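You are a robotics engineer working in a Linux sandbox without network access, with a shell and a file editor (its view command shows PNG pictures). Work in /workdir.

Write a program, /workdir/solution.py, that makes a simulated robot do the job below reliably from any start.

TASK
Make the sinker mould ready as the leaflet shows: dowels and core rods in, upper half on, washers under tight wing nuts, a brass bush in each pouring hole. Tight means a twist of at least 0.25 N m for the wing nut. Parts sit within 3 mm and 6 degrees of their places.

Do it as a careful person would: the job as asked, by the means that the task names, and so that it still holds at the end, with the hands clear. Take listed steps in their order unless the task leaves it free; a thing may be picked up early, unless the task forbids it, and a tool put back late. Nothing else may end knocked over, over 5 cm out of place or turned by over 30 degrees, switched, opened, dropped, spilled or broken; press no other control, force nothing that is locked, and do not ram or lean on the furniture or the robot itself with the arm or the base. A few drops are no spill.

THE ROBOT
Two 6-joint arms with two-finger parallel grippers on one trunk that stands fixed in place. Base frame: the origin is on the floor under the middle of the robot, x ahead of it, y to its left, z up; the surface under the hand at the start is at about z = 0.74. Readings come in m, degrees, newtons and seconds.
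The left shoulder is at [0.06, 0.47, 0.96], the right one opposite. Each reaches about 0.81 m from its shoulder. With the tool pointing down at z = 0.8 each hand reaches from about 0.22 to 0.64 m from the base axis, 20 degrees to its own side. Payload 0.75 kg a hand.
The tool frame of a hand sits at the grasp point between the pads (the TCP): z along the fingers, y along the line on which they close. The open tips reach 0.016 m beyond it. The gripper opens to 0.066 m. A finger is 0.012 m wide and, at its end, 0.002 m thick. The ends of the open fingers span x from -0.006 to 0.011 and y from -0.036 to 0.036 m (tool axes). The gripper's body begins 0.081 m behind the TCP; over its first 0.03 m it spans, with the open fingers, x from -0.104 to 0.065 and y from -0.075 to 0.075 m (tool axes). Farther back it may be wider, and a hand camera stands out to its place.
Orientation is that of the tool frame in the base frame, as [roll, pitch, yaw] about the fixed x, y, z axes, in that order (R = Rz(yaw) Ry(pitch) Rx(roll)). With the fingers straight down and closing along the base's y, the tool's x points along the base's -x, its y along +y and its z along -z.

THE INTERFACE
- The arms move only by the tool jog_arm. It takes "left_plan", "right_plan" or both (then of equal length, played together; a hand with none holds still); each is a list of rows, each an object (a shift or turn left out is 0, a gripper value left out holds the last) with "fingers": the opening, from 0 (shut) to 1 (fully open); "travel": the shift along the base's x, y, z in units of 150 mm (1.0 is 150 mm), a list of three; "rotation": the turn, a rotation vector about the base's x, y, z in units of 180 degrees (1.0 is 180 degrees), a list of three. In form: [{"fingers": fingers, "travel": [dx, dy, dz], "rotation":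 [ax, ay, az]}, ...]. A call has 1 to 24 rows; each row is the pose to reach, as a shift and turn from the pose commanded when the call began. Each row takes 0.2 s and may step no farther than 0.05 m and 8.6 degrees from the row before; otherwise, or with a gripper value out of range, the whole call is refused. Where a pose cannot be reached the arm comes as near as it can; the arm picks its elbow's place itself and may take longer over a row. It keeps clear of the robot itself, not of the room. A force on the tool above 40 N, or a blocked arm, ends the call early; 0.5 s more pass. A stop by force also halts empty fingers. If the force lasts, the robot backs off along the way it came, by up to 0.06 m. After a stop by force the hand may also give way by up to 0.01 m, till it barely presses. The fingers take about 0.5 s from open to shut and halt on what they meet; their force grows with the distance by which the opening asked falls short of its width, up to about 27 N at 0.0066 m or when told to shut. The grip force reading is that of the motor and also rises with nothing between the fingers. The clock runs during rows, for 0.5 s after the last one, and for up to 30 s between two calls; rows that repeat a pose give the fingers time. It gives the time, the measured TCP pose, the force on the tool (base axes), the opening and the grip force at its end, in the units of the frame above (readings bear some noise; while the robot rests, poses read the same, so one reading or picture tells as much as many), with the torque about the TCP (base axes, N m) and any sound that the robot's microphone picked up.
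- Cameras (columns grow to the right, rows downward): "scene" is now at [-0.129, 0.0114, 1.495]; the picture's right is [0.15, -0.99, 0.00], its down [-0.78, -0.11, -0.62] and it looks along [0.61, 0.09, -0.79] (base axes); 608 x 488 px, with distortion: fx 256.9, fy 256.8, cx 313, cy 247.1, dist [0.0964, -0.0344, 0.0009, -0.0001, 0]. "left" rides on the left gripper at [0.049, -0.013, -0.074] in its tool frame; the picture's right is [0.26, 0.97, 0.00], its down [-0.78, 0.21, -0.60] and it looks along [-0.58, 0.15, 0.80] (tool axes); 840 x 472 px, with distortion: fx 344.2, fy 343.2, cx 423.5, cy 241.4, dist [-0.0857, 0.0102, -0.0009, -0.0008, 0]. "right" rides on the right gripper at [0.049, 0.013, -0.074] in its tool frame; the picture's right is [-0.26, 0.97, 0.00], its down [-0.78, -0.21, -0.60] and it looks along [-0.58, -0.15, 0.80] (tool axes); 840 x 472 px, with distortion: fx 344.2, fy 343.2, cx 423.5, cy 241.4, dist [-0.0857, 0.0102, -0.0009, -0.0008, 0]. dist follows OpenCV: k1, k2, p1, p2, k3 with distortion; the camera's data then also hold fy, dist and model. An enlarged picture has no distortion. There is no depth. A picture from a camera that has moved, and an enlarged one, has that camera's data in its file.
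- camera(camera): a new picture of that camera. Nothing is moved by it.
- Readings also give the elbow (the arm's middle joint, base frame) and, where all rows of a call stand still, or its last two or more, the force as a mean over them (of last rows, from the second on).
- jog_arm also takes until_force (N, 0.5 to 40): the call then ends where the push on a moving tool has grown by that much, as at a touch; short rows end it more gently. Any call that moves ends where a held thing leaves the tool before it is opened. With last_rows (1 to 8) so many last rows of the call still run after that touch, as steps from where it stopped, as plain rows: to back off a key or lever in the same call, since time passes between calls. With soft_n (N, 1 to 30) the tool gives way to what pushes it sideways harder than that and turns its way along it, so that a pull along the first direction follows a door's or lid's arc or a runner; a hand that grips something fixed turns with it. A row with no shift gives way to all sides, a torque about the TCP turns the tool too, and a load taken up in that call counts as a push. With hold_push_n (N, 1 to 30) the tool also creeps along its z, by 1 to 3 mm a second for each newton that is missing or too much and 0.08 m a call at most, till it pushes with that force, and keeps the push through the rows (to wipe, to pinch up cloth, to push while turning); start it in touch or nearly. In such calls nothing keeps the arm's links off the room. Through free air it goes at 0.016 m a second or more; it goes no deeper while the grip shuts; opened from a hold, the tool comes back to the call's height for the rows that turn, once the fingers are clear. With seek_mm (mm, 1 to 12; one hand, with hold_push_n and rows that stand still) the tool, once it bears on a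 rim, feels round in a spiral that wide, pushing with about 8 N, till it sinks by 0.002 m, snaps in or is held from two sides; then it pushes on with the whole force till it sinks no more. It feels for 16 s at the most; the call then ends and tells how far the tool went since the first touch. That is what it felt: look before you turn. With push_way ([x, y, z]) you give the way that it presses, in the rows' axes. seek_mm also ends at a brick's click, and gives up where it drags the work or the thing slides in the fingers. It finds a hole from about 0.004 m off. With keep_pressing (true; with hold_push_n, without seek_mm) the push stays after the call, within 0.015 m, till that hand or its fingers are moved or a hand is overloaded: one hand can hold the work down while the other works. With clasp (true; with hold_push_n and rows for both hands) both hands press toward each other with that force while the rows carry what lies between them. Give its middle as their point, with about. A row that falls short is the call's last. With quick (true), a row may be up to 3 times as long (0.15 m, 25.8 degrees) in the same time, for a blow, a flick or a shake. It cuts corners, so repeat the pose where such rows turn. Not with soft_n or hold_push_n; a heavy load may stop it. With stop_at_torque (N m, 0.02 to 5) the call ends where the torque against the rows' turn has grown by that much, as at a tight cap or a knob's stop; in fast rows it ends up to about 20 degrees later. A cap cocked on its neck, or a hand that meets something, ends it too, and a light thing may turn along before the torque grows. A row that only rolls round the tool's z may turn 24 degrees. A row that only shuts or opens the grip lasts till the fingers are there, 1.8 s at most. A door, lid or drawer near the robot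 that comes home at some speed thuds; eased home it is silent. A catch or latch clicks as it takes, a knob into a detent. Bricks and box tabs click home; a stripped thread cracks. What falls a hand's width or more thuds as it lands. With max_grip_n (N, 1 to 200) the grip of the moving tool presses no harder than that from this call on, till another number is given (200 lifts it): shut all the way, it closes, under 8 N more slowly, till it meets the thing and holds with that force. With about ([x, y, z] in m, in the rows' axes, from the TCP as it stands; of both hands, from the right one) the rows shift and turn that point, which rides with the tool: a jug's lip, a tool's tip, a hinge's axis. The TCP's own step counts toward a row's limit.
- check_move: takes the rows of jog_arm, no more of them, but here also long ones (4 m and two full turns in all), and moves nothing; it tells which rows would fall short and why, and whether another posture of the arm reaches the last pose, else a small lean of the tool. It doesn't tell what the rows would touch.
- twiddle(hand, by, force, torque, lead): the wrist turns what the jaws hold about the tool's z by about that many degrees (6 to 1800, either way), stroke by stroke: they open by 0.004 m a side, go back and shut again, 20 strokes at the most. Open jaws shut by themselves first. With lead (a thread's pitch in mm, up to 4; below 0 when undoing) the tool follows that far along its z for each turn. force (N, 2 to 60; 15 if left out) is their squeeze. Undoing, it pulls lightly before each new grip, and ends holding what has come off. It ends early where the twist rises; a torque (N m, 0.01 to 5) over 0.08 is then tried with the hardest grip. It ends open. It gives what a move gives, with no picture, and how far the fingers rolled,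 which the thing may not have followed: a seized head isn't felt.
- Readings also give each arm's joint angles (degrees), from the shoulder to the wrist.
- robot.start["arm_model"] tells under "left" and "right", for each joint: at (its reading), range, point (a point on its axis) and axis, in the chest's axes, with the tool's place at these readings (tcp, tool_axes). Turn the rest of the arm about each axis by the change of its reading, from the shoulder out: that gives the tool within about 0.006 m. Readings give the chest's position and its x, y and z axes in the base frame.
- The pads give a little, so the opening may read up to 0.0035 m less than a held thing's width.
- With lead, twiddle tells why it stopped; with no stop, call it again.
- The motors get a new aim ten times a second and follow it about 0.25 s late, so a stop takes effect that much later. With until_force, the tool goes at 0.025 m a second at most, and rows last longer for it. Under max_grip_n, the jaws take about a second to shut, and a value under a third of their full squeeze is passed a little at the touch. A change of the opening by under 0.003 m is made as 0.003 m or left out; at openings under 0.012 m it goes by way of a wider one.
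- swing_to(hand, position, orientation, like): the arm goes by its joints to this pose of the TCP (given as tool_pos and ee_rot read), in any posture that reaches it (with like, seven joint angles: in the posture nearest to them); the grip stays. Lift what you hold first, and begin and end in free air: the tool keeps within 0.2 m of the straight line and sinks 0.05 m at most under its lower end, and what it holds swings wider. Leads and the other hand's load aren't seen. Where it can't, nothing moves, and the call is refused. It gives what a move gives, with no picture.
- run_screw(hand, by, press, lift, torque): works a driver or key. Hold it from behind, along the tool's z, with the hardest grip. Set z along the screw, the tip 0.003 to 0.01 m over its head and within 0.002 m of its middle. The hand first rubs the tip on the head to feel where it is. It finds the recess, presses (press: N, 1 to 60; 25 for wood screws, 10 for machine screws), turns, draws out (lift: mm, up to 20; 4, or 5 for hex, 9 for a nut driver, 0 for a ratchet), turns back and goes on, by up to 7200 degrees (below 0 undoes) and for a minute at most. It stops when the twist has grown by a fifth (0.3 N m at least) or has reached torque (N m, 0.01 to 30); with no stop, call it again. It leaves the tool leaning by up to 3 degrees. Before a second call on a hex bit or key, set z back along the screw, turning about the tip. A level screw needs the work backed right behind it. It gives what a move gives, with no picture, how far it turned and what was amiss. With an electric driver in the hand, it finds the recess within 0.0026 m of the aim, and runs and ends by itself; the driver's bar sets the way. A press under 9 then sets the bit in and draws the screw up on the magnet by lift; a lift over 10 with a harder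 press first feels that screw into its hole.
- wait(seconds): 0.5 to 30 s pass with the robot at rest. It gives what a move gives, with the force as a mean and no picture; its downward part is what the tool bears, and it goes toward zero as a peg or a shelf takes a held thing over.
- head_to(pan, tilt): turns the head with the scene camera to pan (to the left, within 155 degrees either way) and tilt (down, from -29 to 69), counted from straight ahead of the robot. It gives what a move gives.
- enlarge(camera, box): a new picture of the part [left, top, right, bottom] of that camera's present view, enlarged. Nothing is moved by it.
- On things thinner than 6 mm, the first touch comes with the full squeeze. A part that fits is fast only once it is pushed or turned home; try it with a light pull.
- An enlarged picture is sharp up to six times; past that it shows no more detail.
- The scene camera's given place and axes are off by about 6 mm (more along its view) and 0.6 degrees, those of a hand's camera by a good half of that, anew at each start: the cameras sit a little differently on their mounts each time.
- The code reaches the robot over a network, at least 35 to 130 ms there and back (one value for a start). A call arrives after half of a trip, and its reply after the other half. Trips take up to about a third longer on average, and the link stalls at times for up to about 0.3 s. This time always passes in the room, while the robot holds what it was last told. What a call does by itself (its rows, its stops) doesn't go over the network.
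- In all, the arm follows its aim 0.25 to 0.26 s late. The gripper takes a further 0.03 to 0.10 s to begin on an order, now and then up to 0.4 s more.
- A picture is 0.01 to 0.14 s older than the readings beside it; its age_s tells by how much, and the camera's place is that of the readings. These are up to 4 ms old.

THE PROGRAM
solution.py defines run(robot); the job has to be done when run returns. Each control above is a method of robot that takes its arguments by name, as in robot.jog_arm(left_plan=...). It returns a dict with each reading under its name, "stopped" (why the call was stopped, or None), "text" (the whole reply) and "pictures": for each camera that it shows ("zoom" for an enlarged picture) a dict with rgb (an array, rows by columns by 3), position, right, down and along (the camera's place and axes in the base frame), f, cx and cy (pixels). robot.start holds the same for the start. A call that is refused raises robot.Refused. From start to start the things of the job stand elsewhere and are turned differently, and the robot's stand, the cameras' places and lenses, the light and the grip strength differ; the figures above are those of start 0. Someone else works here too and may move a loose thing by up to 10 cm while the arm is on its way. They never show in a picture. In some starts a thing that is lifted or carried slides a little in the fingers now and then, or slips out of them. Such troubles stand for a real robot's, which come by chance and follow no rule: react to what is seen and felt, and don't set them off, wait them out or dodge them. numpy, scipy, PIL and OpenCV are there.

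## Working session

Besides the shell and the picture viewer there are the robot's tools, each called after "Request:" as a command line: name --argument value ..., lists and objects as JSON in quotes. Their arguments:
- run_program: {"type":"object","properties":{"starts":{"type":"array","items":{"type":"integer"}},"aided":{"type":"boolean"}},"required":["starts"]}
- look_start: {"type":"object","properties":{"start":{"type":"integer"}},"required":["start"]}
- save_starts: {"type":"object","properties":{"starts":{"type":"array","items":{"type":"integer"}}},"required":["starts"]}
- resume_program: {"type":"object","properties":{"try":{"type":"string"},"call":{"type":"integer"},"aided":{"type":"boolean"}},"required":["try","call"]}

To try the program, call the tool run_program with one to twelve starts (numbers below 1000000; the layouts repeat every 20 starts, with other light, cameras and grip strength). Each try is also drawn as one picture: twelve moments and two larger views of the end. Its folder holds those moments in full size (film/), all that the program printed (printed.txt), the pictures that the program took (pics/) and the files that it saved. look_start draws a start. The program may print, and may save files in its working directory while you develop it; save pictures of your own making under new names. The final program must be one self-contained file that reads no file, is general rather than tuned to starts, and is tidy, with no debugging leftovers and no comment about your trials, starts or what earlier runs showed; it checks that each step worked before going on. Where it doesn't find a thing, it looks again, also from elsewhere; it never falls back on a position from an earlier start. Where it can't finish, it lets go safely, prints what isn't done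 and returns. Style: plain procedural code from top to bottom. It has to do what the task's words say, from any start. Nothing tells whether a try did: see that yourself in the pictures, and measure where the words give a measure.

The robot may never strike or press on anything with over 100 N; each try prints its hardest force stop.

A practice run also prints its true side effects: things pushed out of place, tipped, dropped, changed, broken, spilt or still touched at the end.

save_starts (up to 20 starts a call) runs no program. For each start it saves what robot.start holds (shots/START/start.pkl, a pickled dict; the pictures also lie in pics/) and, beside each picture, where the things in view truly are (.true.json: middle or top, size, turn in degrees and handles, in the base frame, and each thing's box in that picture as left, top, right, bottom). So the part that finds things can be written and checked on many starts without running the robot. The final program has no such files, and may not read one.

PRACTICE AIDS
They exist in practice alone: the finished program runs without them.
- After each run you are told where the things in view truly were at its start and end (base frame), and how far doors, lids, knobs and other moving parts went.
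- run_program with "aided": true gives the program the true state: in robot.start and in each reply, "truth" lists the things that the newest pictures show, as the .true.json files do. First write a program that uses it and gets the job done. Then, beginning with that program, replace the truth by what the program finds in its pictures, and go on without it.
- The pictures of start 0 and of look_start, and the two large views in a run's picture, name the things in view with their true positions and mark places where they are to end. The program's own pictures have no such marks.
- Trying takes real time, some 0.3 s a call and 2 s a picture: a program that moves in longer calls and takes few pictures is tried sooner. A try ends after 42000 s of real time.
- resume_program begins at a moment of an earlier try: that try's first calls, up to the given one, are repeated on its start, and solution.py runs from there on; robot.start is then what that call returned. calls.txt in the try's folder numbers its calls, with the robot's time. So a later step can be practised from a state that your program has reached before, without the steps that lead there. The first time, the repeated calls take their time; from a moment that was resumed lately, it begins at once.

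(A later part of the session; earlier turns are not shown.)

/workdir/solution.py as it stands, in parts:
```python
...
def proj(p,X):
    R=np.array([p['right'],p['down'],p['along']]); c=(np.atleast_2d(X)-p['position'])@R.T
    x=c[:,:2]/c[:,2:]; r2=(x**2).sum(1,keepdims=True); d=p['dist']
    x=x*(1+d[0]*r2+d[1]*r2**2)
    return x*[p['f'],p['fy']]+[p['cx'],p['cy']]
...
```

Request:
run_program --starts '[1,2,3,4,5,6,8,11,16,18]'

```text
start 1: the program ran to its end; ended at 7 s after 14 calls; force stops 1, the hardest at 40 N; side effects: none; picture: runs/003_start1/film.png
truly, at the start (base frame, m): sinker mould base middle [0.5, 0.012, 0.77], turned -12.0 degrees; core rod middle [0.503, 0.426, 0.758], turned -115.0 degrees; brass sprue bush middle [0.575, 0.473, 0.751], turned 2.0 degrees; core rod middle [0.676, 0.424, 0.751], turned -55.0 degrees; brass sprue bush middle [0.478, 0.357, 0.763], turned 145.0 degrees; core rod middle [0.494, 0.315, 0.758], turned -90.0 degrees; brass sprue bush middle [0.605, 0.315, 0.765], turned -90.0 degrees; core rod middle [0.494, 0.269, 0.758], turned -90.0 degrees; brass sprue bush middle [0.408, 0.445, 0.751], turned -88.0 degrees; core rod middle [0.423, 0.209, 0.746], turned -5.0 degrees; brass sprue bush middle [0.585, 0.163, 0.751], turned -179.0 degrees; upper mould half middle [0.562, -0.24, 0.76], turned -80.0 degrees; steel dowel middle [0.678, -0.318, 0.755], turned 129.0 degrees; thick washer middle [0.418, -0.174, 0.761], turned -80.0 degrees; steel dowel middle [0.461, -0.227, 0.767], turned -68.0 degrees; thick washer middle [0.428, -0.233, 0.761], turned -80.0 degrees
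truly, at the end (base frame, m): sinker mould base middle [0.5, 0.012, 0.77], turned -12.0 degrees; core rod middle [0.503, 0.426, 0.758], turned -115.0 degrees; brass sprue bush middle [0.575, 0.473, 0.751], turned 2.0 degrees; core rod middle [0.676, 0.424, 0.751], turned -55.0 degrees; brass sprue bush middle [0.478, 0.357, 0.763], turned 145.0 degrees; core rod middle [0.494, 0.315, 0.758], turned -90.0 degrees; brass sprue bush middle [0.605, 0.315, 0.765], turned -90.0 degrees; core rod middle [0.494, 0.269, 0.758], turned -90.0 degrees; brass sprue bush middle [0.408, 0.445, 0.751], turned -88.0 degrees; core rod middle [0.423, 0.209, 0.746], turned -5.0 degrees; brass sprue bush middle [0.585, 0.163, 0.751], turned -179.0 degrees; upper mould half middle [0.562, -0.24, 0.76], turned -80.0 degrees; thick washer middle [0.418, -0.174, 0.761], turned -80.0 degrees; steel dowel middle [0.461, -0.227, 0.767], turned -68.0 degrees; thick washer middle [0.428, -0.233, 0.761], turned -80.0 degrees; wing nut middle [0.504, -0.308, 0.76], turned 8.0 degrees
1798472917 1798472926

start 2: the program ran to its end; ended at 8 s after 14 calls; force stops 0; side effects: none; picture: runs/003_start2/film.png
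truly, at the start (base frame, m): sinker mould base middle [0.462, 0.137, 0.77], turned 39.0 degrees; core rod middle [0.521, 0.541, 0.758], turned 91.0 degrees; brass sprue bush middle [0.435, 0.594, 0.751], turned -56.0 degrees; core rod middle [0.448, 0.463, 0.758], turned -90.0 degrees; brass sprue bush middle [0.521, 0.498, 0.763], turned -88.0 degrees; core rod middle [0.448, 0.417, 0.758], turned -90.0 degrees; brass sprue bush middle [0.559, 0.418, 0.765], turned -90.0 degrees; core rod middle [0.449, 0.371, 0.758], turned -90.0 degrees; brass sprue bush middle [0.527, 0.331, 0.763], turned 7.0 degrees; core rod middle [0.449, 0.325, 0.758], turned -90.0 degrees; brass sprue bush middle [0.6, 0.542, 0.763], turned -67.0 degrees; upper mould half middle [0.555, -0.175, 0.76], turned -90.0 degrees; steel dowel middle [0.368, -0.205, 0.755], turned -1.0 degrees; thick washer middle [0.425, -0.085, 0.761], turned -90.0 degrees; steel dowel middle [0.492, -0.115, 0.767], turned 84.0 degrees; thick washer middle [0.425, -0.145, 0.761], turned -90.0 degrees
truly, at the end (base frame, m): sinker mould base middle [0.462, 0.137, 0.77], turned 39.0 degrees; core rod middle [0.521, 0.541, 0.758], turned 91.0 degrees; brass sprue bush middle [0.435, 0.594, 0.751], turned -56.0 degrees; core rod middle [0.448, 0.463, 0.758], turned -90.0 degrees; brass sprue bush middle [0.521, 0.498, 0.763], turned -88.0 degrees; core rod middle [0.448, 0.417, 0.758], turned -90.0 degrees; brass sprue bush middle [0.559, 0.418, 0.765], turned -90.0 degrees; core rod middle [0.449, 0.371, 0.758], turned -90.0 degrees; brass sprue bush middle [0.527, 0.331, 0.763], turned 7.0 degrees; core rod middle [0.449, 0.325, 0.758], turned -90.0 degrees; brass sprue bush middle [0.6, 0.542, 0.763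], turned -67.0 degrees; upper mould half middle [0.555, -0.175, 0.76], turned -90.0 degrees; steel dowel middle [0.368, -0.205, 0.755], turned -1.0 degrees; thick washer middle [0.425, -0.085, 0.761], turned -90.0 degrees; thick washer middle [0.425, -0.145, 0.761], turned -90.0 degrees; wing nut middle [0.367, -0.268, 0.748], turned -114.0 degrees
1798472935 1798472948

start 3: the program ran to its end; ended at 7 s after 14 calls; force stops 0; side effects: none; picture: runs/003_start3/film.png
truly, at the start (base frame, m): sinker mould base middle [0.529, 0.058, 0.77], turned -90.0 degrees; core rod middle [0.509, 0.48, 0.758], turned -16.0 degrees; brass sprue bush middle [0.424, 0.432, 0.751], turned -97.0 degrees; core rod middle [0.5, 0.406, 0.758], turned -92.0 degrees; brass sprue bush middle [0.409, 0.394, 0.751], turned 88.0 degrees; core rod middle [0.498, 0.36, 0.758], turned -92.0 degrees; brass sprue bush middle [0.609, 0.356, 0.765], turned -92.0 degrees; core rod middle [0.497, 0.314, 0.758], turned -92.0 degrees; brass sprue bush middle [0.608, 0.31, 0.765], turned -92.0 degrees; core rod middle [0.43, 0.51, 0.758], turned 36.0 degrees; brass sprue bush middle [0.557, 0.519, 0.751], turned -177.0 degrees; upper mould half middle [0.605, -0.225, 0.76], turned -90.0 degrees; steel dowel middle [0.666, -0.29, 0.745], turned 90.0 degrees; thick washer middle [0.475, -0.135, 0.761], turned -90.0 degrees; steel dowel middle [0.692, -0.269, 0.755], turned -62.0 degrees; thick washer middle [0.475, -0.195, 0.761], turned -90.0 degrees
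truly, at the end (base frame, m): sinker mould base middle [0.529, 0.058, 0.77], turned -90.0 degrees; core rod middle [0.509, 0.48, 0.758], turned -16.0 degrees; brass sprue bush middle [0.424, 0.432, 0.751], turned -97.0 degrees; core rod middle [0.5, 0.406, 0.758], turned -92.0 degrees; brass sprue bush middle [0.409, 0.394, 0.751], turned 88.0 degrees; core rod middle [0.498, 0.36, 0.758], turned -92.0 degrees; brass sprue bush middle [0.609, 0.356, 0.765], turned -92.0 degrees; core rod middle [0.497, 0.314, 0.758], turned -92.0 degrees; brass sprue bush middle [0.608, 0.31, 0.765], turned -92.0 degrees; core rod middle [0.43, 0.51, 0.758], turned 36.0 degrees; brass sprue bush middle [0.557, 0.519, 0.751], turned -177.0 degrees; upper mould half middle [0.605, -0.225, 0.76], turned -90.0 degrees; thick washer middle [0.475, -0.135, 0.761], turned -90.0 degrees; thick washer middle [0.475, -0.195, 0.761], turned -90.0 degrees; wing nut middle [0.41, -0.227, 0.748], turned 71.0 degrees; wing nut middle [0.543, -0.322, 0.76], turned -14.0 degrees
1798472936 1798472952

start 4: the program ran to its end; ended at 8 s after 14 calls; force stops 1, the hardest at 40 N; side effects: none; picture: runs/003_start4/film.png
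truly, at the start (base frame, m): sinker mould base middle [0.52, -0.041, 0.77], turned 16.0 degrees; core rod middle [0.636, 0.389, 0.758], turned -122.0 degrees; brass sprue bush middle [0.529, 0.424, 0.751], turned 6.0 degrees; core rod middle [0.485, 0.31, 0.758], turned -85.0 degrees; brass sprue bush middle [0.571, 0.315, 0.763], turned 63.0 degrees; core rod middle [0.489, 0.264, 0.758], turned -85.0 degrees; brass sprue bush middle [0.599, 0.274, 0.765], turned -85.0 degrees; core rod middle [0.493, 0.218, 0.758], turned -85.0 degrees; brass sprue bush middle [0.479, 0.423, 0.751], turned -177.0 degrees; core rod middle [0.412, 0.139, 0.746], turned 28.0 degrees; brass sprue bush middle [0.398, 0.395, 0.751], turned 146.0 degrees; upper mould half middle [0.604, -0.338, 0.76], turned -93.0 degrees; steel dowel middle [0.654, -0.393, 0.755], turned -107.0 degrees; thick washer middle [0.479, -0.241, 0.761], turned -93.0 degrees; steel dowel middle [0.431, -0.422, 0.767], turned -80.0 degrees; thick washer middle [0.476, -0.301, 0.761], turned -93.0 degrees
truly, at the end (base frame, m): sinker mould base middle [0.52, -0.041, 0.77], turned 16.0 degrees; core rod middle [0.636, 0.389, 0.758], turned -122.0 degrees; brass sprue bush middle [0.529, 0.424, 0.751], turned 6.0 degrees; core rod middle [0.485, 0.31, 0.758], turned -85.0 degrees; brass sprue bush middle [0.571, 0.315, 0.763], turned 63.0 degrees; core rod middle [0.489, 0.264, 0.758], turned -85.0 degrees; brass sprue bush middle [0.599, 0.274, 0.765], turned -85.0 degrees; core rod middle [0.493, 0.218, 0.758], turned -85.0 degrees; brass sprue bush middle [0.479, 0.423, 0.751], turned -177.0 degrees; core rod middle [0.412, 0.139, 0.746], turned 28.0 degrees; brass sprue bush middle [0.398, 0.395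, 0.751], turned 146.0 degrees; upper mould half middle [0.604, -0.338, 0.76], turned -93.0 degrees; steel dowel middle [0.654, -0.393, 0.755], turned -107.0 degrees; thick washer middle [0.479, -0.241, 0.761], turned -93.0 degrees; steel dowel middle [0.431, -0.422, 0.767], turned -80.0 degrees; thick washer middle [0.476, -0.301, 0.761], turned -93.0 degrees
1798472937 1798472954

start 5: the program ran to its end; ended at 7 s after 14 calls; force stops 0; side effects: none; picture: runs/003_start5/film.png
truly, at the start (base frame, m): sinker mould base middle [0.567, 0.062, 0.77], turned 97.0 degrees; core rod middle [0.615, 0.532, 0.751], turned 5.0 degrees; brass sprue bush middle [0.605, 0.457, 0.765], turned -90.0 degrees; core rod middle [0.508, 0.419, 0.758], turned -78.0 degrees; brass sprue bush middle [0.404, 0.496, 0.751], turned -103.0 degrees; core rod middle [0.494, 0.365, 0.758], turned -90.0 degrees; brass sprue bush middle [0.605, 0.365, 0.765], turned -90.0 degrees; core rod middle [0.494, 0.319, 0.758], turned -90.0 degrees; brass sprue bush middle [0.605, 0.319, 0.765], turned -90.0 degrees; core rod middle [0.459, 0.25, 0.758], turned -78.0 degrees; brass sprue bush middle [0.566, 0.272, 0.763], turned -108.0 degrees; upper mould half middle [0.601, -0.261, 0.76], turned 98.0 degrees; steel dowel middle [0.409, -0.201, 0.755], turned 84.0 degrees; thick washer middle [0.475, -0.135, 0.761], turned -90.0 degrees; steel dowel middle [0.411, -0.242, 0.755], turned -142.0 degrees; thick washer middle [0.475, -0.195, 0.761], turned -90.0 degrees
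truly, at the end (base frame, m): sinker mould base middle [0.567, 0.062, 0.77], turned 97.0 degrees; core rod middle [0.615, 0.532, 0.751], turned 5.0 degrees; brass sprue bush middle [0.605, 0.457, 0.765], turned -90.0 degrees; core rod middle [0.508, 0.419, 0.758], turned -78.0 degrees; brass sprue bush middle [0.404, 0.496, 0.751], turned -103.0 degrees; core rod middle [0.494, 0.365, 0.758], turned -90.0 degrees; brass sprue bush middle [0.605, 0.365, 0.765], turned -90.0 degrees; core rod middle [0.494, 0.319, 0.758], turned -90.0 degrees; brass sprue bush middle [0.605, 0.319, 0.765], turned -90.0 degrees; core rod middle [0.459, 0.25, 0.758], turned -78.0 degrees; brass sprue bush middle [0.566, 0.272, 0.763], turned -108.0 degrees; upper mould half middle [0.601, -0.261, 0.76], turned 98.0 degrees; steel dowel middle [0.409, -0.201, 0.755], turned 84.0 degrees; thick washer middle [0.475, -0.135, 0.761], turned -90.0 degrees; thick washer middle [0.475, -0.195, 0.761], turned -90.0 degrees; wing nut middle [0.514, -0.291, 0.76], turned 137.0 degrees
1798472966 1798472980

start 6: the program ran to its end; ended at 7 s after 14 calls; force stops 0; side effects: none; picture: runs/003_start6/film.png
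truly, at the start (base frame, m): sinker mould base middle [0.483, 0.085, 0.77], turned 17.0 degrees; core rod middle [0.513, 0.533, 0.75], turned -16.0 degrees; brass sprue bush middle [0.531, 0.451, 0.763], turned 167.0 degrees; core rod middle [0.444, 0.411, 0.758], turned -90.0 degrees; brass sprue bush middle [0.515, 0.271, 0.763], turned 27.0 degrees; core rod middle [0.444, 0.365, 0.758], turned -90.0 degrees; brass sprue bush middle [0.555, 0.365, 0.765], turned -90.0 degrees; core rod middle [0.444, 0.319, 0.758], turned -90.0 degrees; brass sprue bush middle [0.616, 0.483, 0.751], turned -79.0 degrees; core rod middle [0.388, 0.259, 0.764], turned -53.0 degrees; brass sprue bush middle [0.352, 0.454, 0.751], turned 83.0 degrees; upper mould half middle [0.555, -0.225, 0.76], turned -90.0 degrees; steel dowel middle [0.366, -0.281, 0.755], turned -79.0 degrees; thick washer middle [0.425, -0.135, 0.761], turned -90.0 degrees; steel dowel middle [0.422, -0.329, 0.767], turned -3.0 degrees; thick washer middle [0.425, -0.195, 0.761], turned -90.0 degrees
truly, at the end (base frame, m): sinker mould base middle [0.483, 0.085, 0.77], turned 17.0 degrees; core rod middle [0.513, 0.533, 0.75], turned -16.0 degrees; brass sprue bush middle [0.531, 0.451, 0.763], turned 167.0 degrees; core rod middle [0.444, 0.411, 0.758], turned -90.0 degrees; brass sprue bush middle [0.515, 0.271, 0.763], turned 27.0 degrees; core rod middle [0.444, 0.365, 0.758], turned -90.0 degrees; brass sprue bush middle [0.555, 0.365, 0.765], turned -90.0 degrees; core rod middle [0.444, 0.319, 0.758], turned -90.0 degrees; brass sprue bush middle [0.616, 0.483, 0.751], turned -79.0 degrees; core rod middle [0.388, 0.259, 0.764], turned -53.0 degrees; brass sprue bush middle [0.352, 0.454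, 0.751], turned 83.0 degrees; upper mould half middle [0.555, -0.225, 0.76], turned -90.0 degrees; steel dowel middle [0.366, -0.281, 0.755], turned -79.0 degrees; thick washer middle [0.425, -0.135, 0.761], turned -90.0 degrees; steel dowel middle [0.422, -0.329, 0.767], turned -3.0 degrees; thick washer middle [0.425, -0.195, 0.761], turned -90.0 degrees
1798472917 1798472927

start 8: the program ran to its end; ended at 8 s after 14 calls; force stops 1, the hardest at 40 N; side effects: none; picture: runs/003_start8/film.png
truly, at the start (base frame, m): sinker mould base middle [0.384, -0.027, 0.77], turned -130.0 degrees; core rod middle [0.394, 0.357, 0.758], turned -90.0 degrees; brass sprue bush middle [0.317, 0.318, 0.751], turned 134.0 degrees; core rod middle [0.394, 0.311, 0.758], turned -90.0 degrees; brass sprue bush middle [0.505, 0.311, 0.765], turned -90.0 degrees; core rod middle [0.394, 0.265, 0.758], turned -90.0 degrees; brass sprue bush middle [0.505, 0.265, 0.765], turned -90.0 degrees; core rod middle [0.394, 0.219, 0.758], turned -90.0 degrees; brass sprue bush middle [0.469, 0.215, 0.763], turned 93.0 degrees; core rod middle [0.449, 0.418, 0.751], turned 48.0 degrees; brass sprue bush middle [0.466, 0.306, 0.763], turned 82.0 degrees; upper mould half middle [0.505, -0.325, 0.76], turned -90.0 degrees; steel dowel middle [0.405, -0.42, 0.767], turned 70.0 degrees; thick washer middle [0.375, -0.235, 0.761], turned -90.0 degrees; steel dowel middle [0.303, -0.311, 0.755], turned -137.0 degrees; thick washer middle [0.375, -0.295, 0.761], turned -90.0 degrees
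truly, at the end (base frame, m): sinker mould base middle [0.384, -0.027, 0.77], turned -130.0 degrees; core rod middle [0.394, 0.357, 0.758], turned -90.0 degrees; brass sprue bush middle [0.317, 0.318, 0.751], turned 134.0 degrees; core rod middle [0.394, 0.311, 0.758], turned -90.0 degrees; brass sprue bush middle [0.505, 0.311, 0.765], turned -90.0 degrees; core rod middle [0.394, 0.265, 0.758], turned -90.0 degrees; brass sprue bush middle [0.505, 0.265, 0.765], turned -90.0 degrees; core rod middle [0.394, 0.219, 0.758], turned -90.0 degrees; brass sprue bush middle [0.469, 0.215, 0.763], turned 93.0 degrees; core rod middle [0.449, 0.418, 0.751], turned 48.0 degrees; brass sprue bush middle [0.466, 0.306, 0.763], turned 82.0 degrees; upper mould half middle [0.505, -0.325, 0.76], turned -90.0 degrees; steel dowel middle [0.405, -0.42, 0.767], turned 70.0 degrees; thick washer middle [0.375, -0.235, 0.761], turned -90.0 degrees; steel dowel middle [0.303, -0.311, 0.755], turned -137.0 degrees; thick washer middle [0.375, -0.295, 0.761], turned -90.0 degrees
1798472964 1798472979

start 11: the program ran to its end; ended at 8 s after 14 calls; force stops 1, the hardest at 40 N; side effects: none; picture: runs/003_start11/film.png
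truly, at the start (base frame, m): sinker mould base middle [0.527, -0.035, 0.77], turned -88.0 degrees; core rod middle [0.408, 0.397, 0.758], turned -46.0 degrees; brass sprue bush middle [0.591, 0.378, 0.763], turned 5.0 degrees; core rod middle [0.445, 0.327, 0.758], turned -93.0 degrees; brass sprue bush middle [0.522, 0.438, 0.751], turned -14.0 degrees; core rod middle [0.444, 0.265, 0.758], turned -90.0 degrees; brass sprue bush middle [0.555, 0.265, 0.765], turned -90.0 degrees; core rod middle [0.444, 0.219, 0.758], turned -90.0 degrees; brass sprue bush middle [0.517, 0.209, 0.763], turned 95.0 degrees; core rod middle [0.353, 0.125, 0.751], turned 122.0 degrees; brass sprue bush middle [0.562, 0.126, 0.754], turned 158.0 degrees; upper mould half middle [0.555, -0.325, 0.76], turned -90.0 degrees; steel dowel middle [0.437, -0.358, 0.767], turned -168.0 degrees; thick washer middle [0.425, -0.235, 0.761], turned -90.0 degrees; steel dowel middle [0.497, -0.272, 0.767], turned -49.0 degrees; thick washer middle [0.425, -0.295, 0.761], turned -90.0 degrees
truly, at the end (base frame, m): sinker mould base middle [0.527, -0.035, 0.77], turned -88.0 degrees; core rod middle [0.408, 0.397, 0.758], turned -46.0 degrees; brass sprue bush middle [0.591, 0.378, 0.763], turned 5.0 degrees; core rod middle [0.445, 0.327, 0.758], turned -93.0 degrees; brass sprue bush middle [0.522, 0.438, 0.751], turned -14.0 degrees; core rod middle [0.444, 0.265, 0.758], turned -90.0 degrees; brass sprue bush middle [0.555, 0.265, 0.765], turned -90.0 degrees; core rod middle [0.444, 0.219, 0.758], turned -90.0 degrees; brass sprue bush middle [0.517, 0.209, 0.763], turned 95.0 degrees; core rod middle [0.353, 0.125, 0.751], turned 122.0 degrees; brass sprue bush middle [0.562, 0.126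, 0.754], turned 158.0 degrees; upper mould half middle [0.555, -0.325, 0.76], turned -90.0 degrees; steel dowel middle [0.437, -0.358, 0.767], turned -168.0 degrees; thick washer middle [0.425, -0.235, 0.761], turned -90.0 degrees; steel dowel middle [0.497, -0.272, 0.767], turned -49.0 degrees; thick washer middle [0.425, -0.295, 0.761], turned -90.0 degrees
1798472936 1798472951

start 16: the program ran to its end; ended at 7 s after 14 calls; force stops 1, the hardest at 40 N; side effects: none; picture: runs/003_start16/film.png
truly, at the start (base frame, m): sinker mould base middle [0.531, 0.017, 0.77], turned -68.0 degrees; core rod middle [0.67, 0.426, 0.746], turned -104.0 degrees; brass sprue bush middle [0.458, 0.407, 0.763], turned 138.0 degrees; core rod middle [0.536, 0.472, 0.746], turned -9.0 degrees; brass sprue bush middle [0.419, 0.346, 0.752], turned 168.0 degrees; core rod middle [0.494, 0.315, 0.758], turned -90.0 degrees; brass sprue bush middle [0.605, 0.315, 0.765], turned -90.0 degrees; core rod middle [0.494, 0.269, 0.758], turned -90.0 degrees; brass sprue bush middle [0.416, 0.242, 0.751], turned 11.0 degrees; core rod middle [0.531, 0.22, 0.758], turned -96.0 degrees; brass sprue bush middle [0.605, 0.223, 0.765], turned -90.0 degrees; upper mould half middle [0.609, -0.284, 0.76], turned -90.0 degrees; steel dowel middle [0.417, -0.293, 0.745], turned 91.0 degrees; thick washer middle [0.479, -0.193, 0.761], turned -90.0 degrees; steel dowel middle [0.471, -0.379, 0.767], turned -124.0 degrees; thick washer middle [0.479, -0.253, 0.761], turned -90.0 degrees
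truly, at the end (base frame, m): sinker mould base middle [0.531, 0.017, 0.77], turned -68.0 degrees; core rod middle [0.67, 0.426, 0.746], turned -104.0 degrees; brass sprue bush middle [0.458, 0.407, 0.763], turned 138.0 degrees; core rod middle [0.536, 0.472, 0.746], turned -9.0 degrees; brass sprue bush middle [0.419, 0.346, 0.752], turned 168.0 degrees; core rod middle [0.494, 0.315, 0.758], turned -90.0 degrees; brass sprue bush middle [0.605, 0.315, 0.765], turned -90.0 degrees; core rod middle [0.494, 0.269, 0.758], turned -90.0 degrees; brass sprue bush middle [0.416, 0.242, 0.751], turned 11.0 degrees; core rod middle [0.531, 0.22, 0.758], turned -96.0 degrees; brass sprue bush middle [0.605, 0.223, 0.765], turned -90.0 degrees; upper mould half middle [0.609, -0.284, 0.76], turned -90.0 degrees; steel dowel middle [0.417, -0.293, 0.745], turned 91.0 degrees; thick washer middle [0.479, -0.193, 0.761], turned -90.0 degrees; steel dowel middle [0.471, -0.379, 0.767], turned -124.0 degrees; thick washer middle [0.479, -0.253, 0.761], turned -90.0 degrees
1798472917 1798472926

start 18: the program ran to its end; ended at 7 s after 14 calls; force stops 1, the hardest at 40 N; side effects: none; picture: runs/003_start18/film.png
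truly, at the start (base frame, m): sinker mould base middle [0.439, -0.023, 0.77], turned -143.0 degrees; core rod middle [0.482, 0.113, 0.746], turned 105.0 degrees; brass sprue bush middle [0.37, 0.341, 0.763], turned 0.0 degrees; core rod middle [0.466, 0.416, 0.758], turned -24.0 degrees; brass sprue bush middle [0.42, 0.177, 0.763], turned -153.0 degrees; core rod middle [0.394, 0.265, 0.758], turned -90.0 degrees; brass sprue bush middle [0.505, 0.265, 0.765], turned -90.0 degrees; core rod middle [0.394, 0.219, 0.758], turned -90.0 degrees; brass sprue bush middle [0.372, 0.388, 0.763], turned 174.0 degrees; core rod middle [0.315, 0.208, 0.746], turned 175.0 degrees; brass sprue bush middle [0.472, 0.182, 0.763], turned -68.0 degrees; upper mould half middle [0.307, -0.422, 0.755], turned -83.0 degrees; steel dowel middle [0.493, -0.352, 0.767], turned -12.0 degrees; thick washer middle [0.375, -0.235, 0.761], turned -90.0 degrees; steel dowel middle [0.463, -0.352, 0.767], turned 167.0 degrees; thick washer middle [0.375, -0.295, 0.761], turned -90.0 degrees
truly, at the end (base frame, m): sinker mould base middle [0.439, -0.023, 0.77], turned -143.0 degrees; core rod middle [0.482, 0.113, 0.746], turned 105.0 degrees; brass sprue bush middle [0.37, 0.341, 0.763], turned 0.0 degrees; core rod middle [0.466, 0.416, 0.758], turned -24.0 degrees; brass sprue bush middle [0.42, 0.177, 0.763], turned -153.0 degrees; core rod middle [0.394, 0.265, 0.758], turned -90.0 degrees; brass sprue bush middle [0.505, 0.265, 0.765], turned -90.0 degrees; core rod middle [0.394, 0.219, 0.758], turned -90.0 degrees; brass sprue bush middle [0.372, 0.388, 0.763], turned 174.0 degrees; core rod middle [0.315, 0.208, 0.746], turned 175.0 degrees; brass sprue bush middle [0.472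, 0.182, 0.763], turned -68.0 degrees; upper mould half middle [0.307, -0.422, 0.755], turned -83.0 degrees; steel dowel middle [0.493, -0.352, 0.767], turned -12.0 degrees; thick washer middle [0.375, -0.235, 0.761], turned -90.0 degrees; steel dowel middle [0.463, -0.352, 0.767], turned 167.0 degrees; thick washer middle [0.375, -0.295, 0.761], turned -90.0 degrees
1798472916 1798472926
```

Request:
save_starts --starts '[20,21,1002,500003]'

```text
shots/20: start.pkl, pics/000_scene.true.json, pics/000_right.true.json, pics/000_left.true.json
shots/21: start.pkl, pics/000_scene.true.json, pics/000_right.true.json, pics/000_left.true.json
shots/1002: start.pkl, pics/000_scene.true.json, pics/000_right.true.json, pics/000_left.true.json
shots/500003: start.pkl, pics/000_scene.true.json, pics/000_right.true.json, pics/000_left.true.json
```

```bash
cd /workdir; cat runs/003_start1/calls.txt | head -4; cat runs/003_start11/calls.txt | head -4;cat runs/003_start2/calls.txt | head -4; python3 -c "
import json
for a,b in ((0,20),(1,21),(2,1002),(3,500003)):
    A=json.load(open(f'shots/{a}/pics/000_scene.true.json'))['things'];B=json.load(open(f'shots/{b}/pics/000_scene.true.json'))['things']
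    print([(x['centre'],y['centre']) for x,y in zip(A,B)][:3])
from PIL import Image
W=Image.new('RGB',(3*608,2*488))
for i,s in enumerate([1,4,8,11,2,3]):
    W.paste(Image.open(f'runs/003_start{s}/pics/004_scene.png'),((i%3)*608,(i//3)*488))
W.save('m.png')
print(Image.open('runs/003_start1/film.png').size)
"
```

```text
1 2.3 s swing_to
2 5.1 s swing_to
3 6.3 s head_to
4 6.4 s camera
1 2.2 s swing_to
2 4.7 s swing_to
3 6.0 s head_to
4 6.1 s camera
1 2.1 s swing_to
2 4.9 s swing_to
3 6.2 s head_to
4 6.3 s camera
[([0.445, 0.026, 0.77], [0.445, 0.026, 0.77]), ([0.491, 0.478, 0.746], [0.491, 0.478, 0.746]), ([0.304, 0.347, 0.751], [0.304, 0.347, 0.751])]
[([0.5, 0.012, 0.77], [0.5, 0.012, 0.77]), ([0.503, 0.426, 0.758], [0.503, 0.426, 0.758]), ([0.575, 0.473, 0.751], [0.575, 0.472, 0.751])]
[([0.462, 0.137, 0.77], [0.462, 0.137, 0.77]), ([0.521, 0.541, 0.758], [0.521, 0.541, 0.758]), ([0.435, 0.594, 0.751], [0.435, 0.594, 0.751])]
[([0.529, 0.058, 0.77], [0.529, 0.058, 0.77]), ([0.509, 0.48, 0.758], [0.509, 0.48, 0.758]), ([0.424, 0.432, 0.751], [0.424, 0.432, 0.751])]Traceback (most recent call last):
  File "<string>", line 9, in <module>
    W.paste(Image.open(f'runs/003_start{s}/pics/004_scene.png'),((i%3)*608,(i//3)*488))
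            ~~~~~~~~~~^^^^^^^^^^^^^^^^^^^^^^^^^^^^^^^^^^^^^^^^^
    fp = builtins.open(filename, "rb")
FileNotFoundError: [Errno 2] No such file or directory: 'runs/003_start1/pics/004_scene.png'
```

View /workdir/m.png

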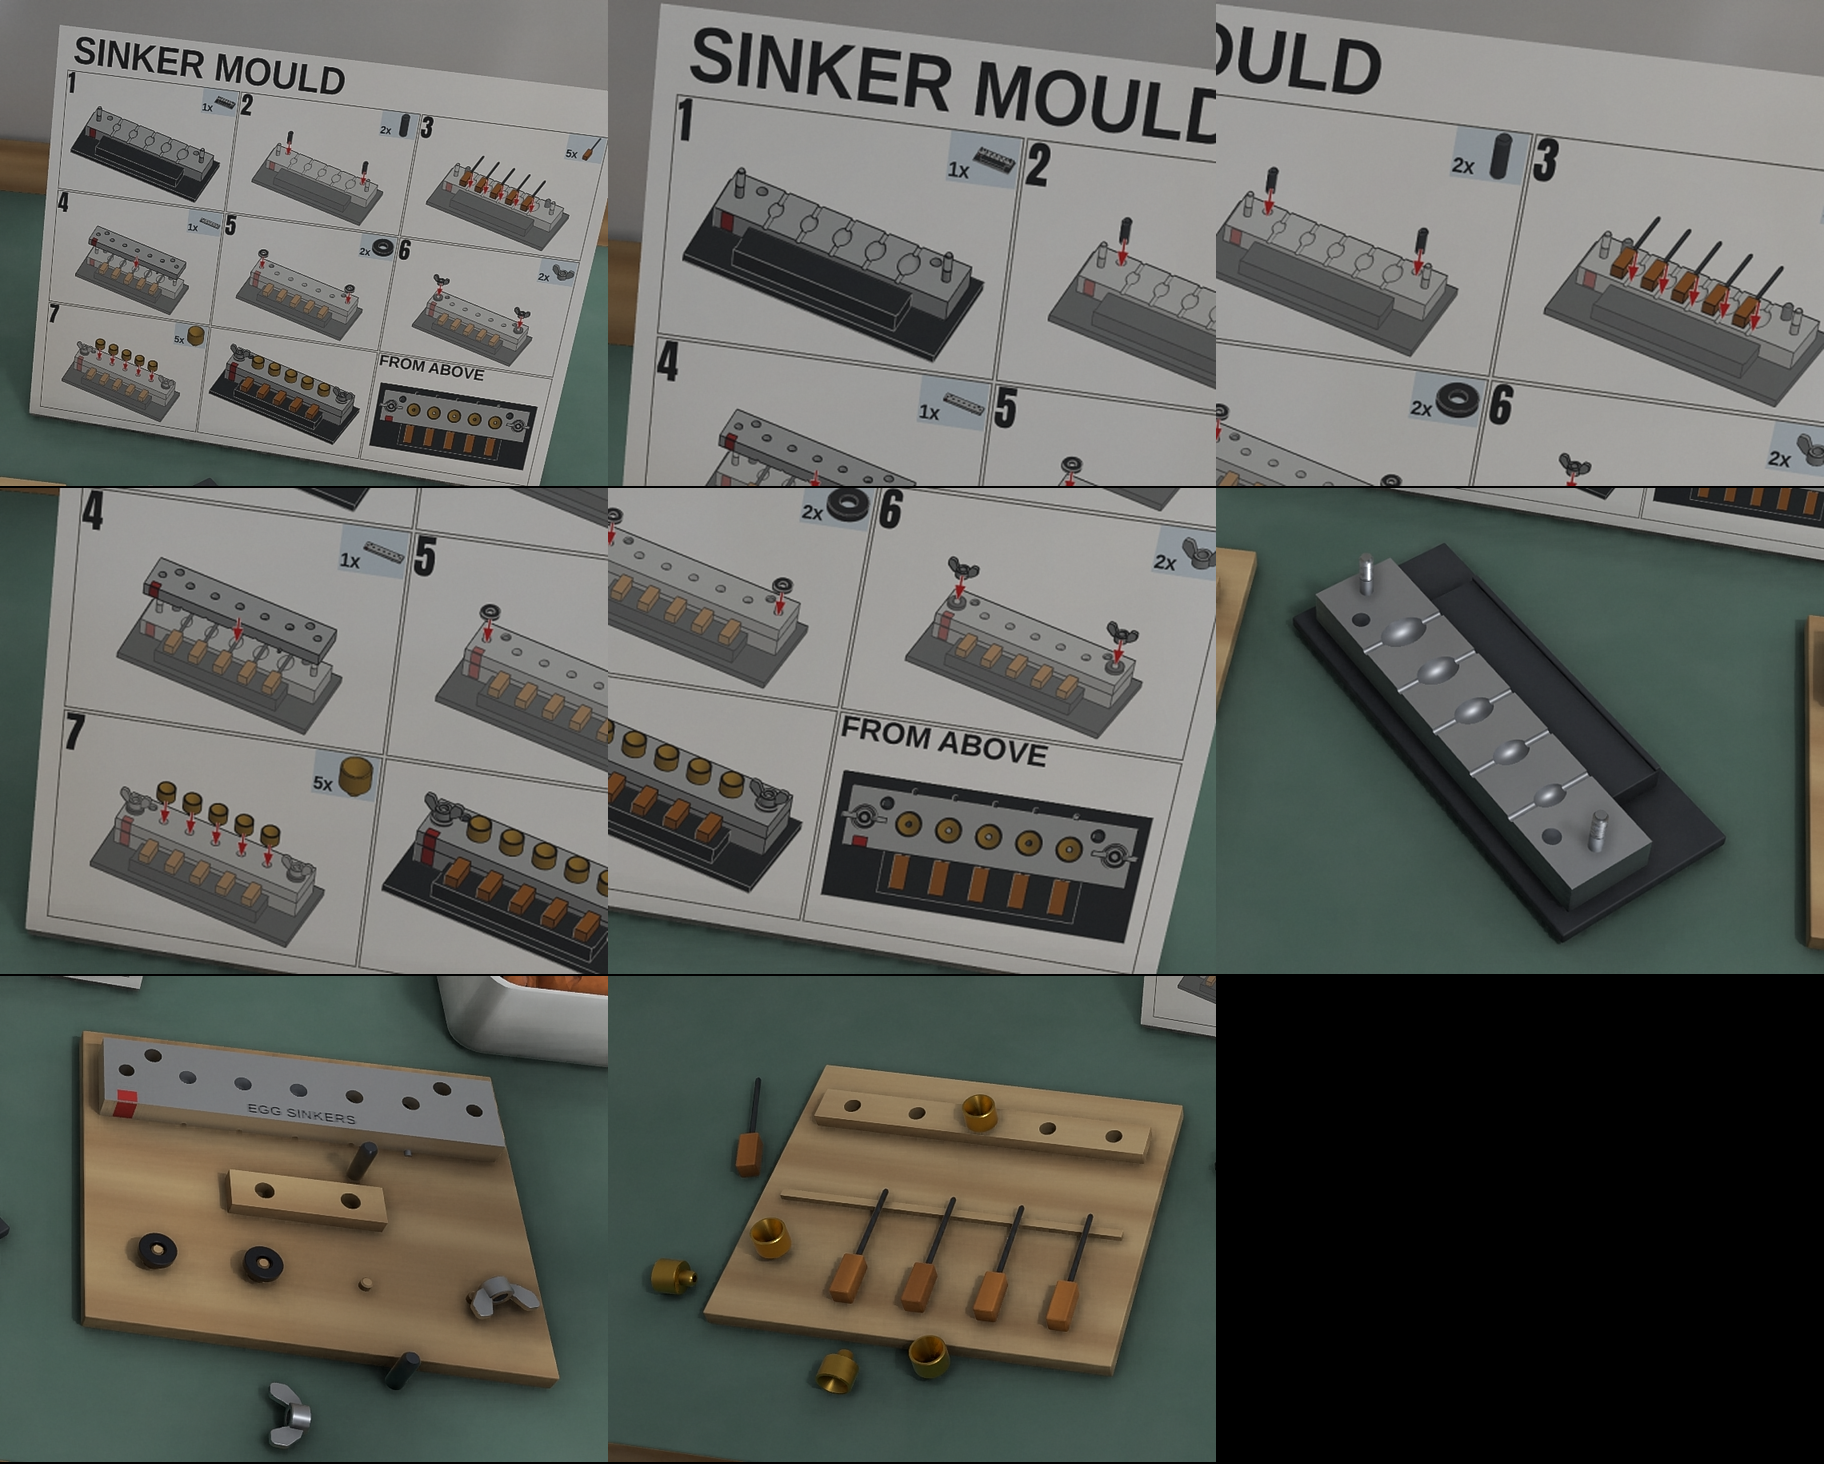

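View /workdir/runs/003_start11/film.png

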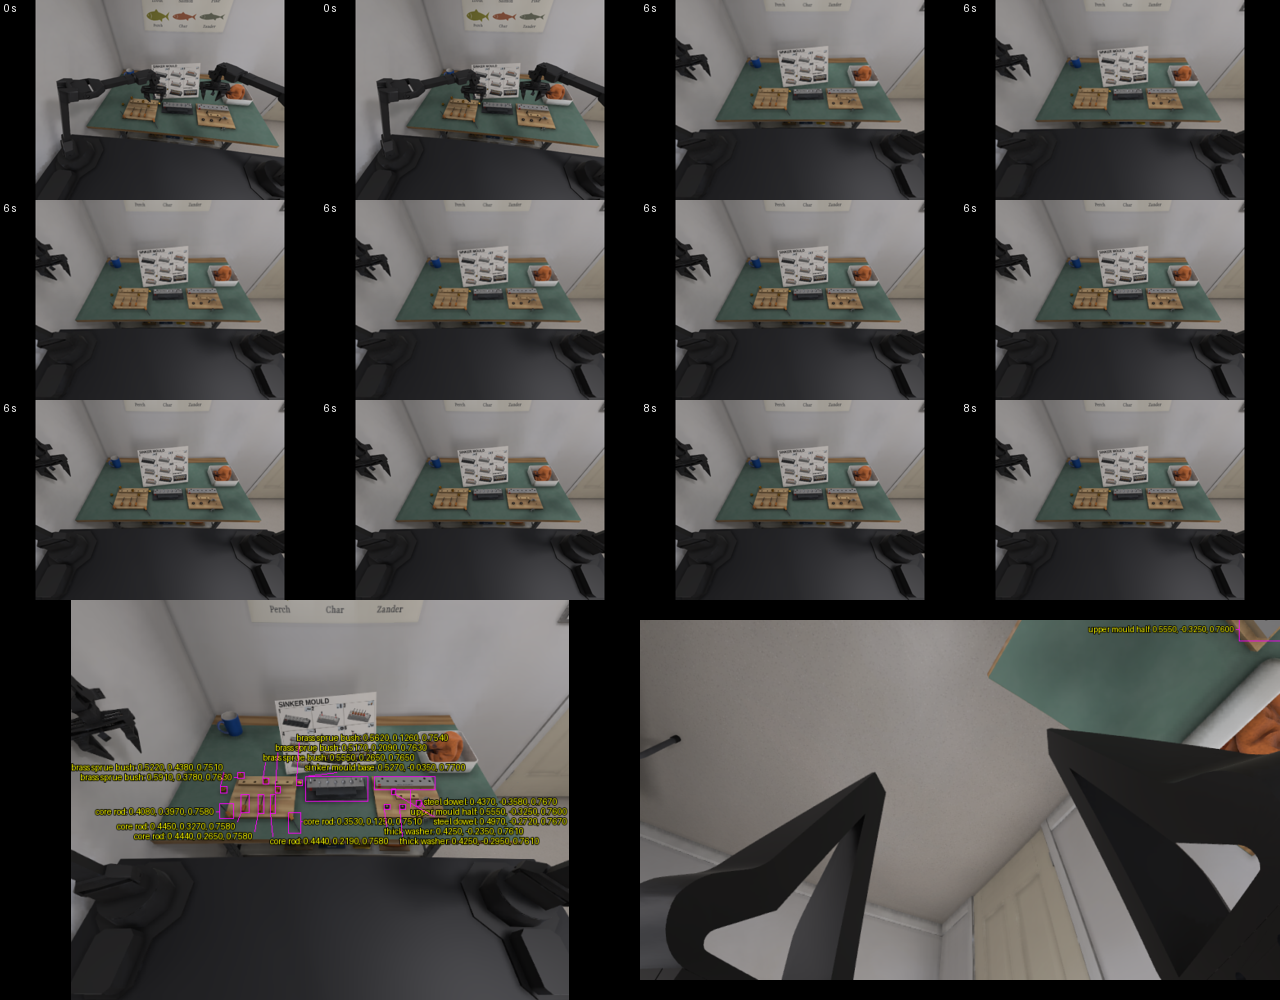

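```bash
cd /workdir; ls runs/003_start1 runs/003_start1/pics runs/003_start11/pics runs/003_start18/pics; du -sh runs; df -h . | tail -1
```

```text
runs/003_start1:
calls.txt
film
film.png
pics
printed.txt
solution.py

runs/003_start1/pics:
000_left.json
000_left.png
000_right.json
000_right.png
000_scene.json
000_scene.png
005_scene.json
005_scene.png
006_zoom.json
006_zoom.png
007_zoom.json
007_zoom.png
008_zoom.json
008_zoom.png
009_zoom.json
009_zoom.png
010_zoom.json
010_zoom.png
011_zoom.json
011_zoom.png
012_zoom.json
012_zoom.png
013_zoom.json
013_zoom.png
014_zoom.json
014_zoom.png
015_zoom.json
015_zoom.png

runs/003_start11/pics:
000_left.json
000_left.png
000_right.json
000_right.png
000_scene.json
000_scene.png
005_scene.json
005_scene.png
006_zoom.json
006_zoom.png
007_zoom.json
007_zoom.png
008_zoom.json
008_zoom.png
009_zoom.json
009_zoom.png
010_zoom.json
010_zoom.png
011_zoom.json
011_zoom.png
012_zoom.json
012_zoom.png
013_zoom.json
013_zoom.png
014_zoom.json
014_zoom.png
015_zoom.json
015_zoom.png

runs/003_start18/pics:
000_left.json
000_left.png
000_right.json
000_right.png
000_scene.json
000_scene.png
005_scene.json
005_scene.png
006_zoom.json
006_zoom.png
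007_zoom.json
007_zoom.png
008_zoom.json
008_zoom.png
009_zoom.json
009_zoom.png
010_zoom.json
010_zoom.png
011_zoom.json
011_zoom.png
012_zoom.json
012_zoom.png
013_zoom.json
013_zoom.png
014_zoom.json
014_zoom.png
015_zoom.json
015_zoom.png
85M	runs
/dev/vda        252G  1.6G   80G   2% /
```

```bash
cd /workdir; mkdir -p dev
cat > dev/util.py <<'E'
import numpy as np, json, cv2, glob
from PIL import Image
def load(f):
    p=json.load(open(f.replace('.png','.json')))
    for k in ('position','right','down','along','dist'):
        if k in p: p[k]=np.array(p[k],float)
    p['rgb']=np.array(Image.open(f).convert('RGB')); return p
def proj(p,X):
    R=np.array([p['right'],p['down'],p['along']]); c=(np.atleast_2d(X)-p['position'])@R.T
    x=c[:,:2]/c[:,2:]
    if 'dist' in p:
        r2=(x**2).sum(1,keepdims=True); d=p['dist']; x=x*(1+d[0]*r2+d[1]*r2**2)
    return x*[p['f'],p.get('fy',p['f'])]+[p['cx'],p['cy']]
def ortho(pics,x0,x1,y0,y1,res,z):
    xs=np.arange(x1,x0,-res); ys=np.arange(y1,y0,-res)
    X,Y=np.meshgrid(xs,ys,indexing='ij'); P=np.c_[X.ravel(),Y.ravel(),np.full(X.size,z)]
    out=np.zeros(X.shape+(3,),np.uint8)
    for p in pics:
        uv=proj(p,P).reshape(X.shape+(2,)).astype(np.float32)
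        h,w=p['rgb'].shape[:2]
        ok=(uv[...,0]>1)&(uv[...,0]<w-2)&(uv[...,1]>1)&(uv[...,1]<h-2)
        out[ok]=cv2.remap(p['rgb'],uv[...,0],uv[...,1],cv2.INTER_LINEAR)[ok]
    return out
def montage(ims,n,f='/workdir/m.png'):
    h=max(i.shape[0] for i in ims); w=max(i.shape[1] for i in ims)
    W=np.zeros((h*((len(ims)+n-1)//n),w*n,3),np.uint8)
    for k,i in enumerate(ims): W[(k//n)*h:(k//n)*h+i.shape[0],(k%n)*w:(k%n)*w+i.shape[1]]=i
    Image.fromarray(W).save(f)
E
cd dev; python3 -c "
from util import *
ims=[]
for s in [1,2,3,4,5,6,8,11,16,18]:
    fs=sorted(glob.glob(f'../runs/003_start{s}/pics/*.png'))[3:]
    im=ortho([load(f) for f in fs],0.2,0.85,-0.65,0.85,0.0015,0.745)
    cv2.putText(im,str(s),(5,25),0,0.8,(255,255,0),2)
    for y in (0.6,0.7,0.8): cv2.line(im,(int((0.85-y)/.0015),0),(int((0.85-y)/.0015),500),(255,0,0))
    ims.append(im)
montage(ims,2)
"
```

```text
(no output)
```

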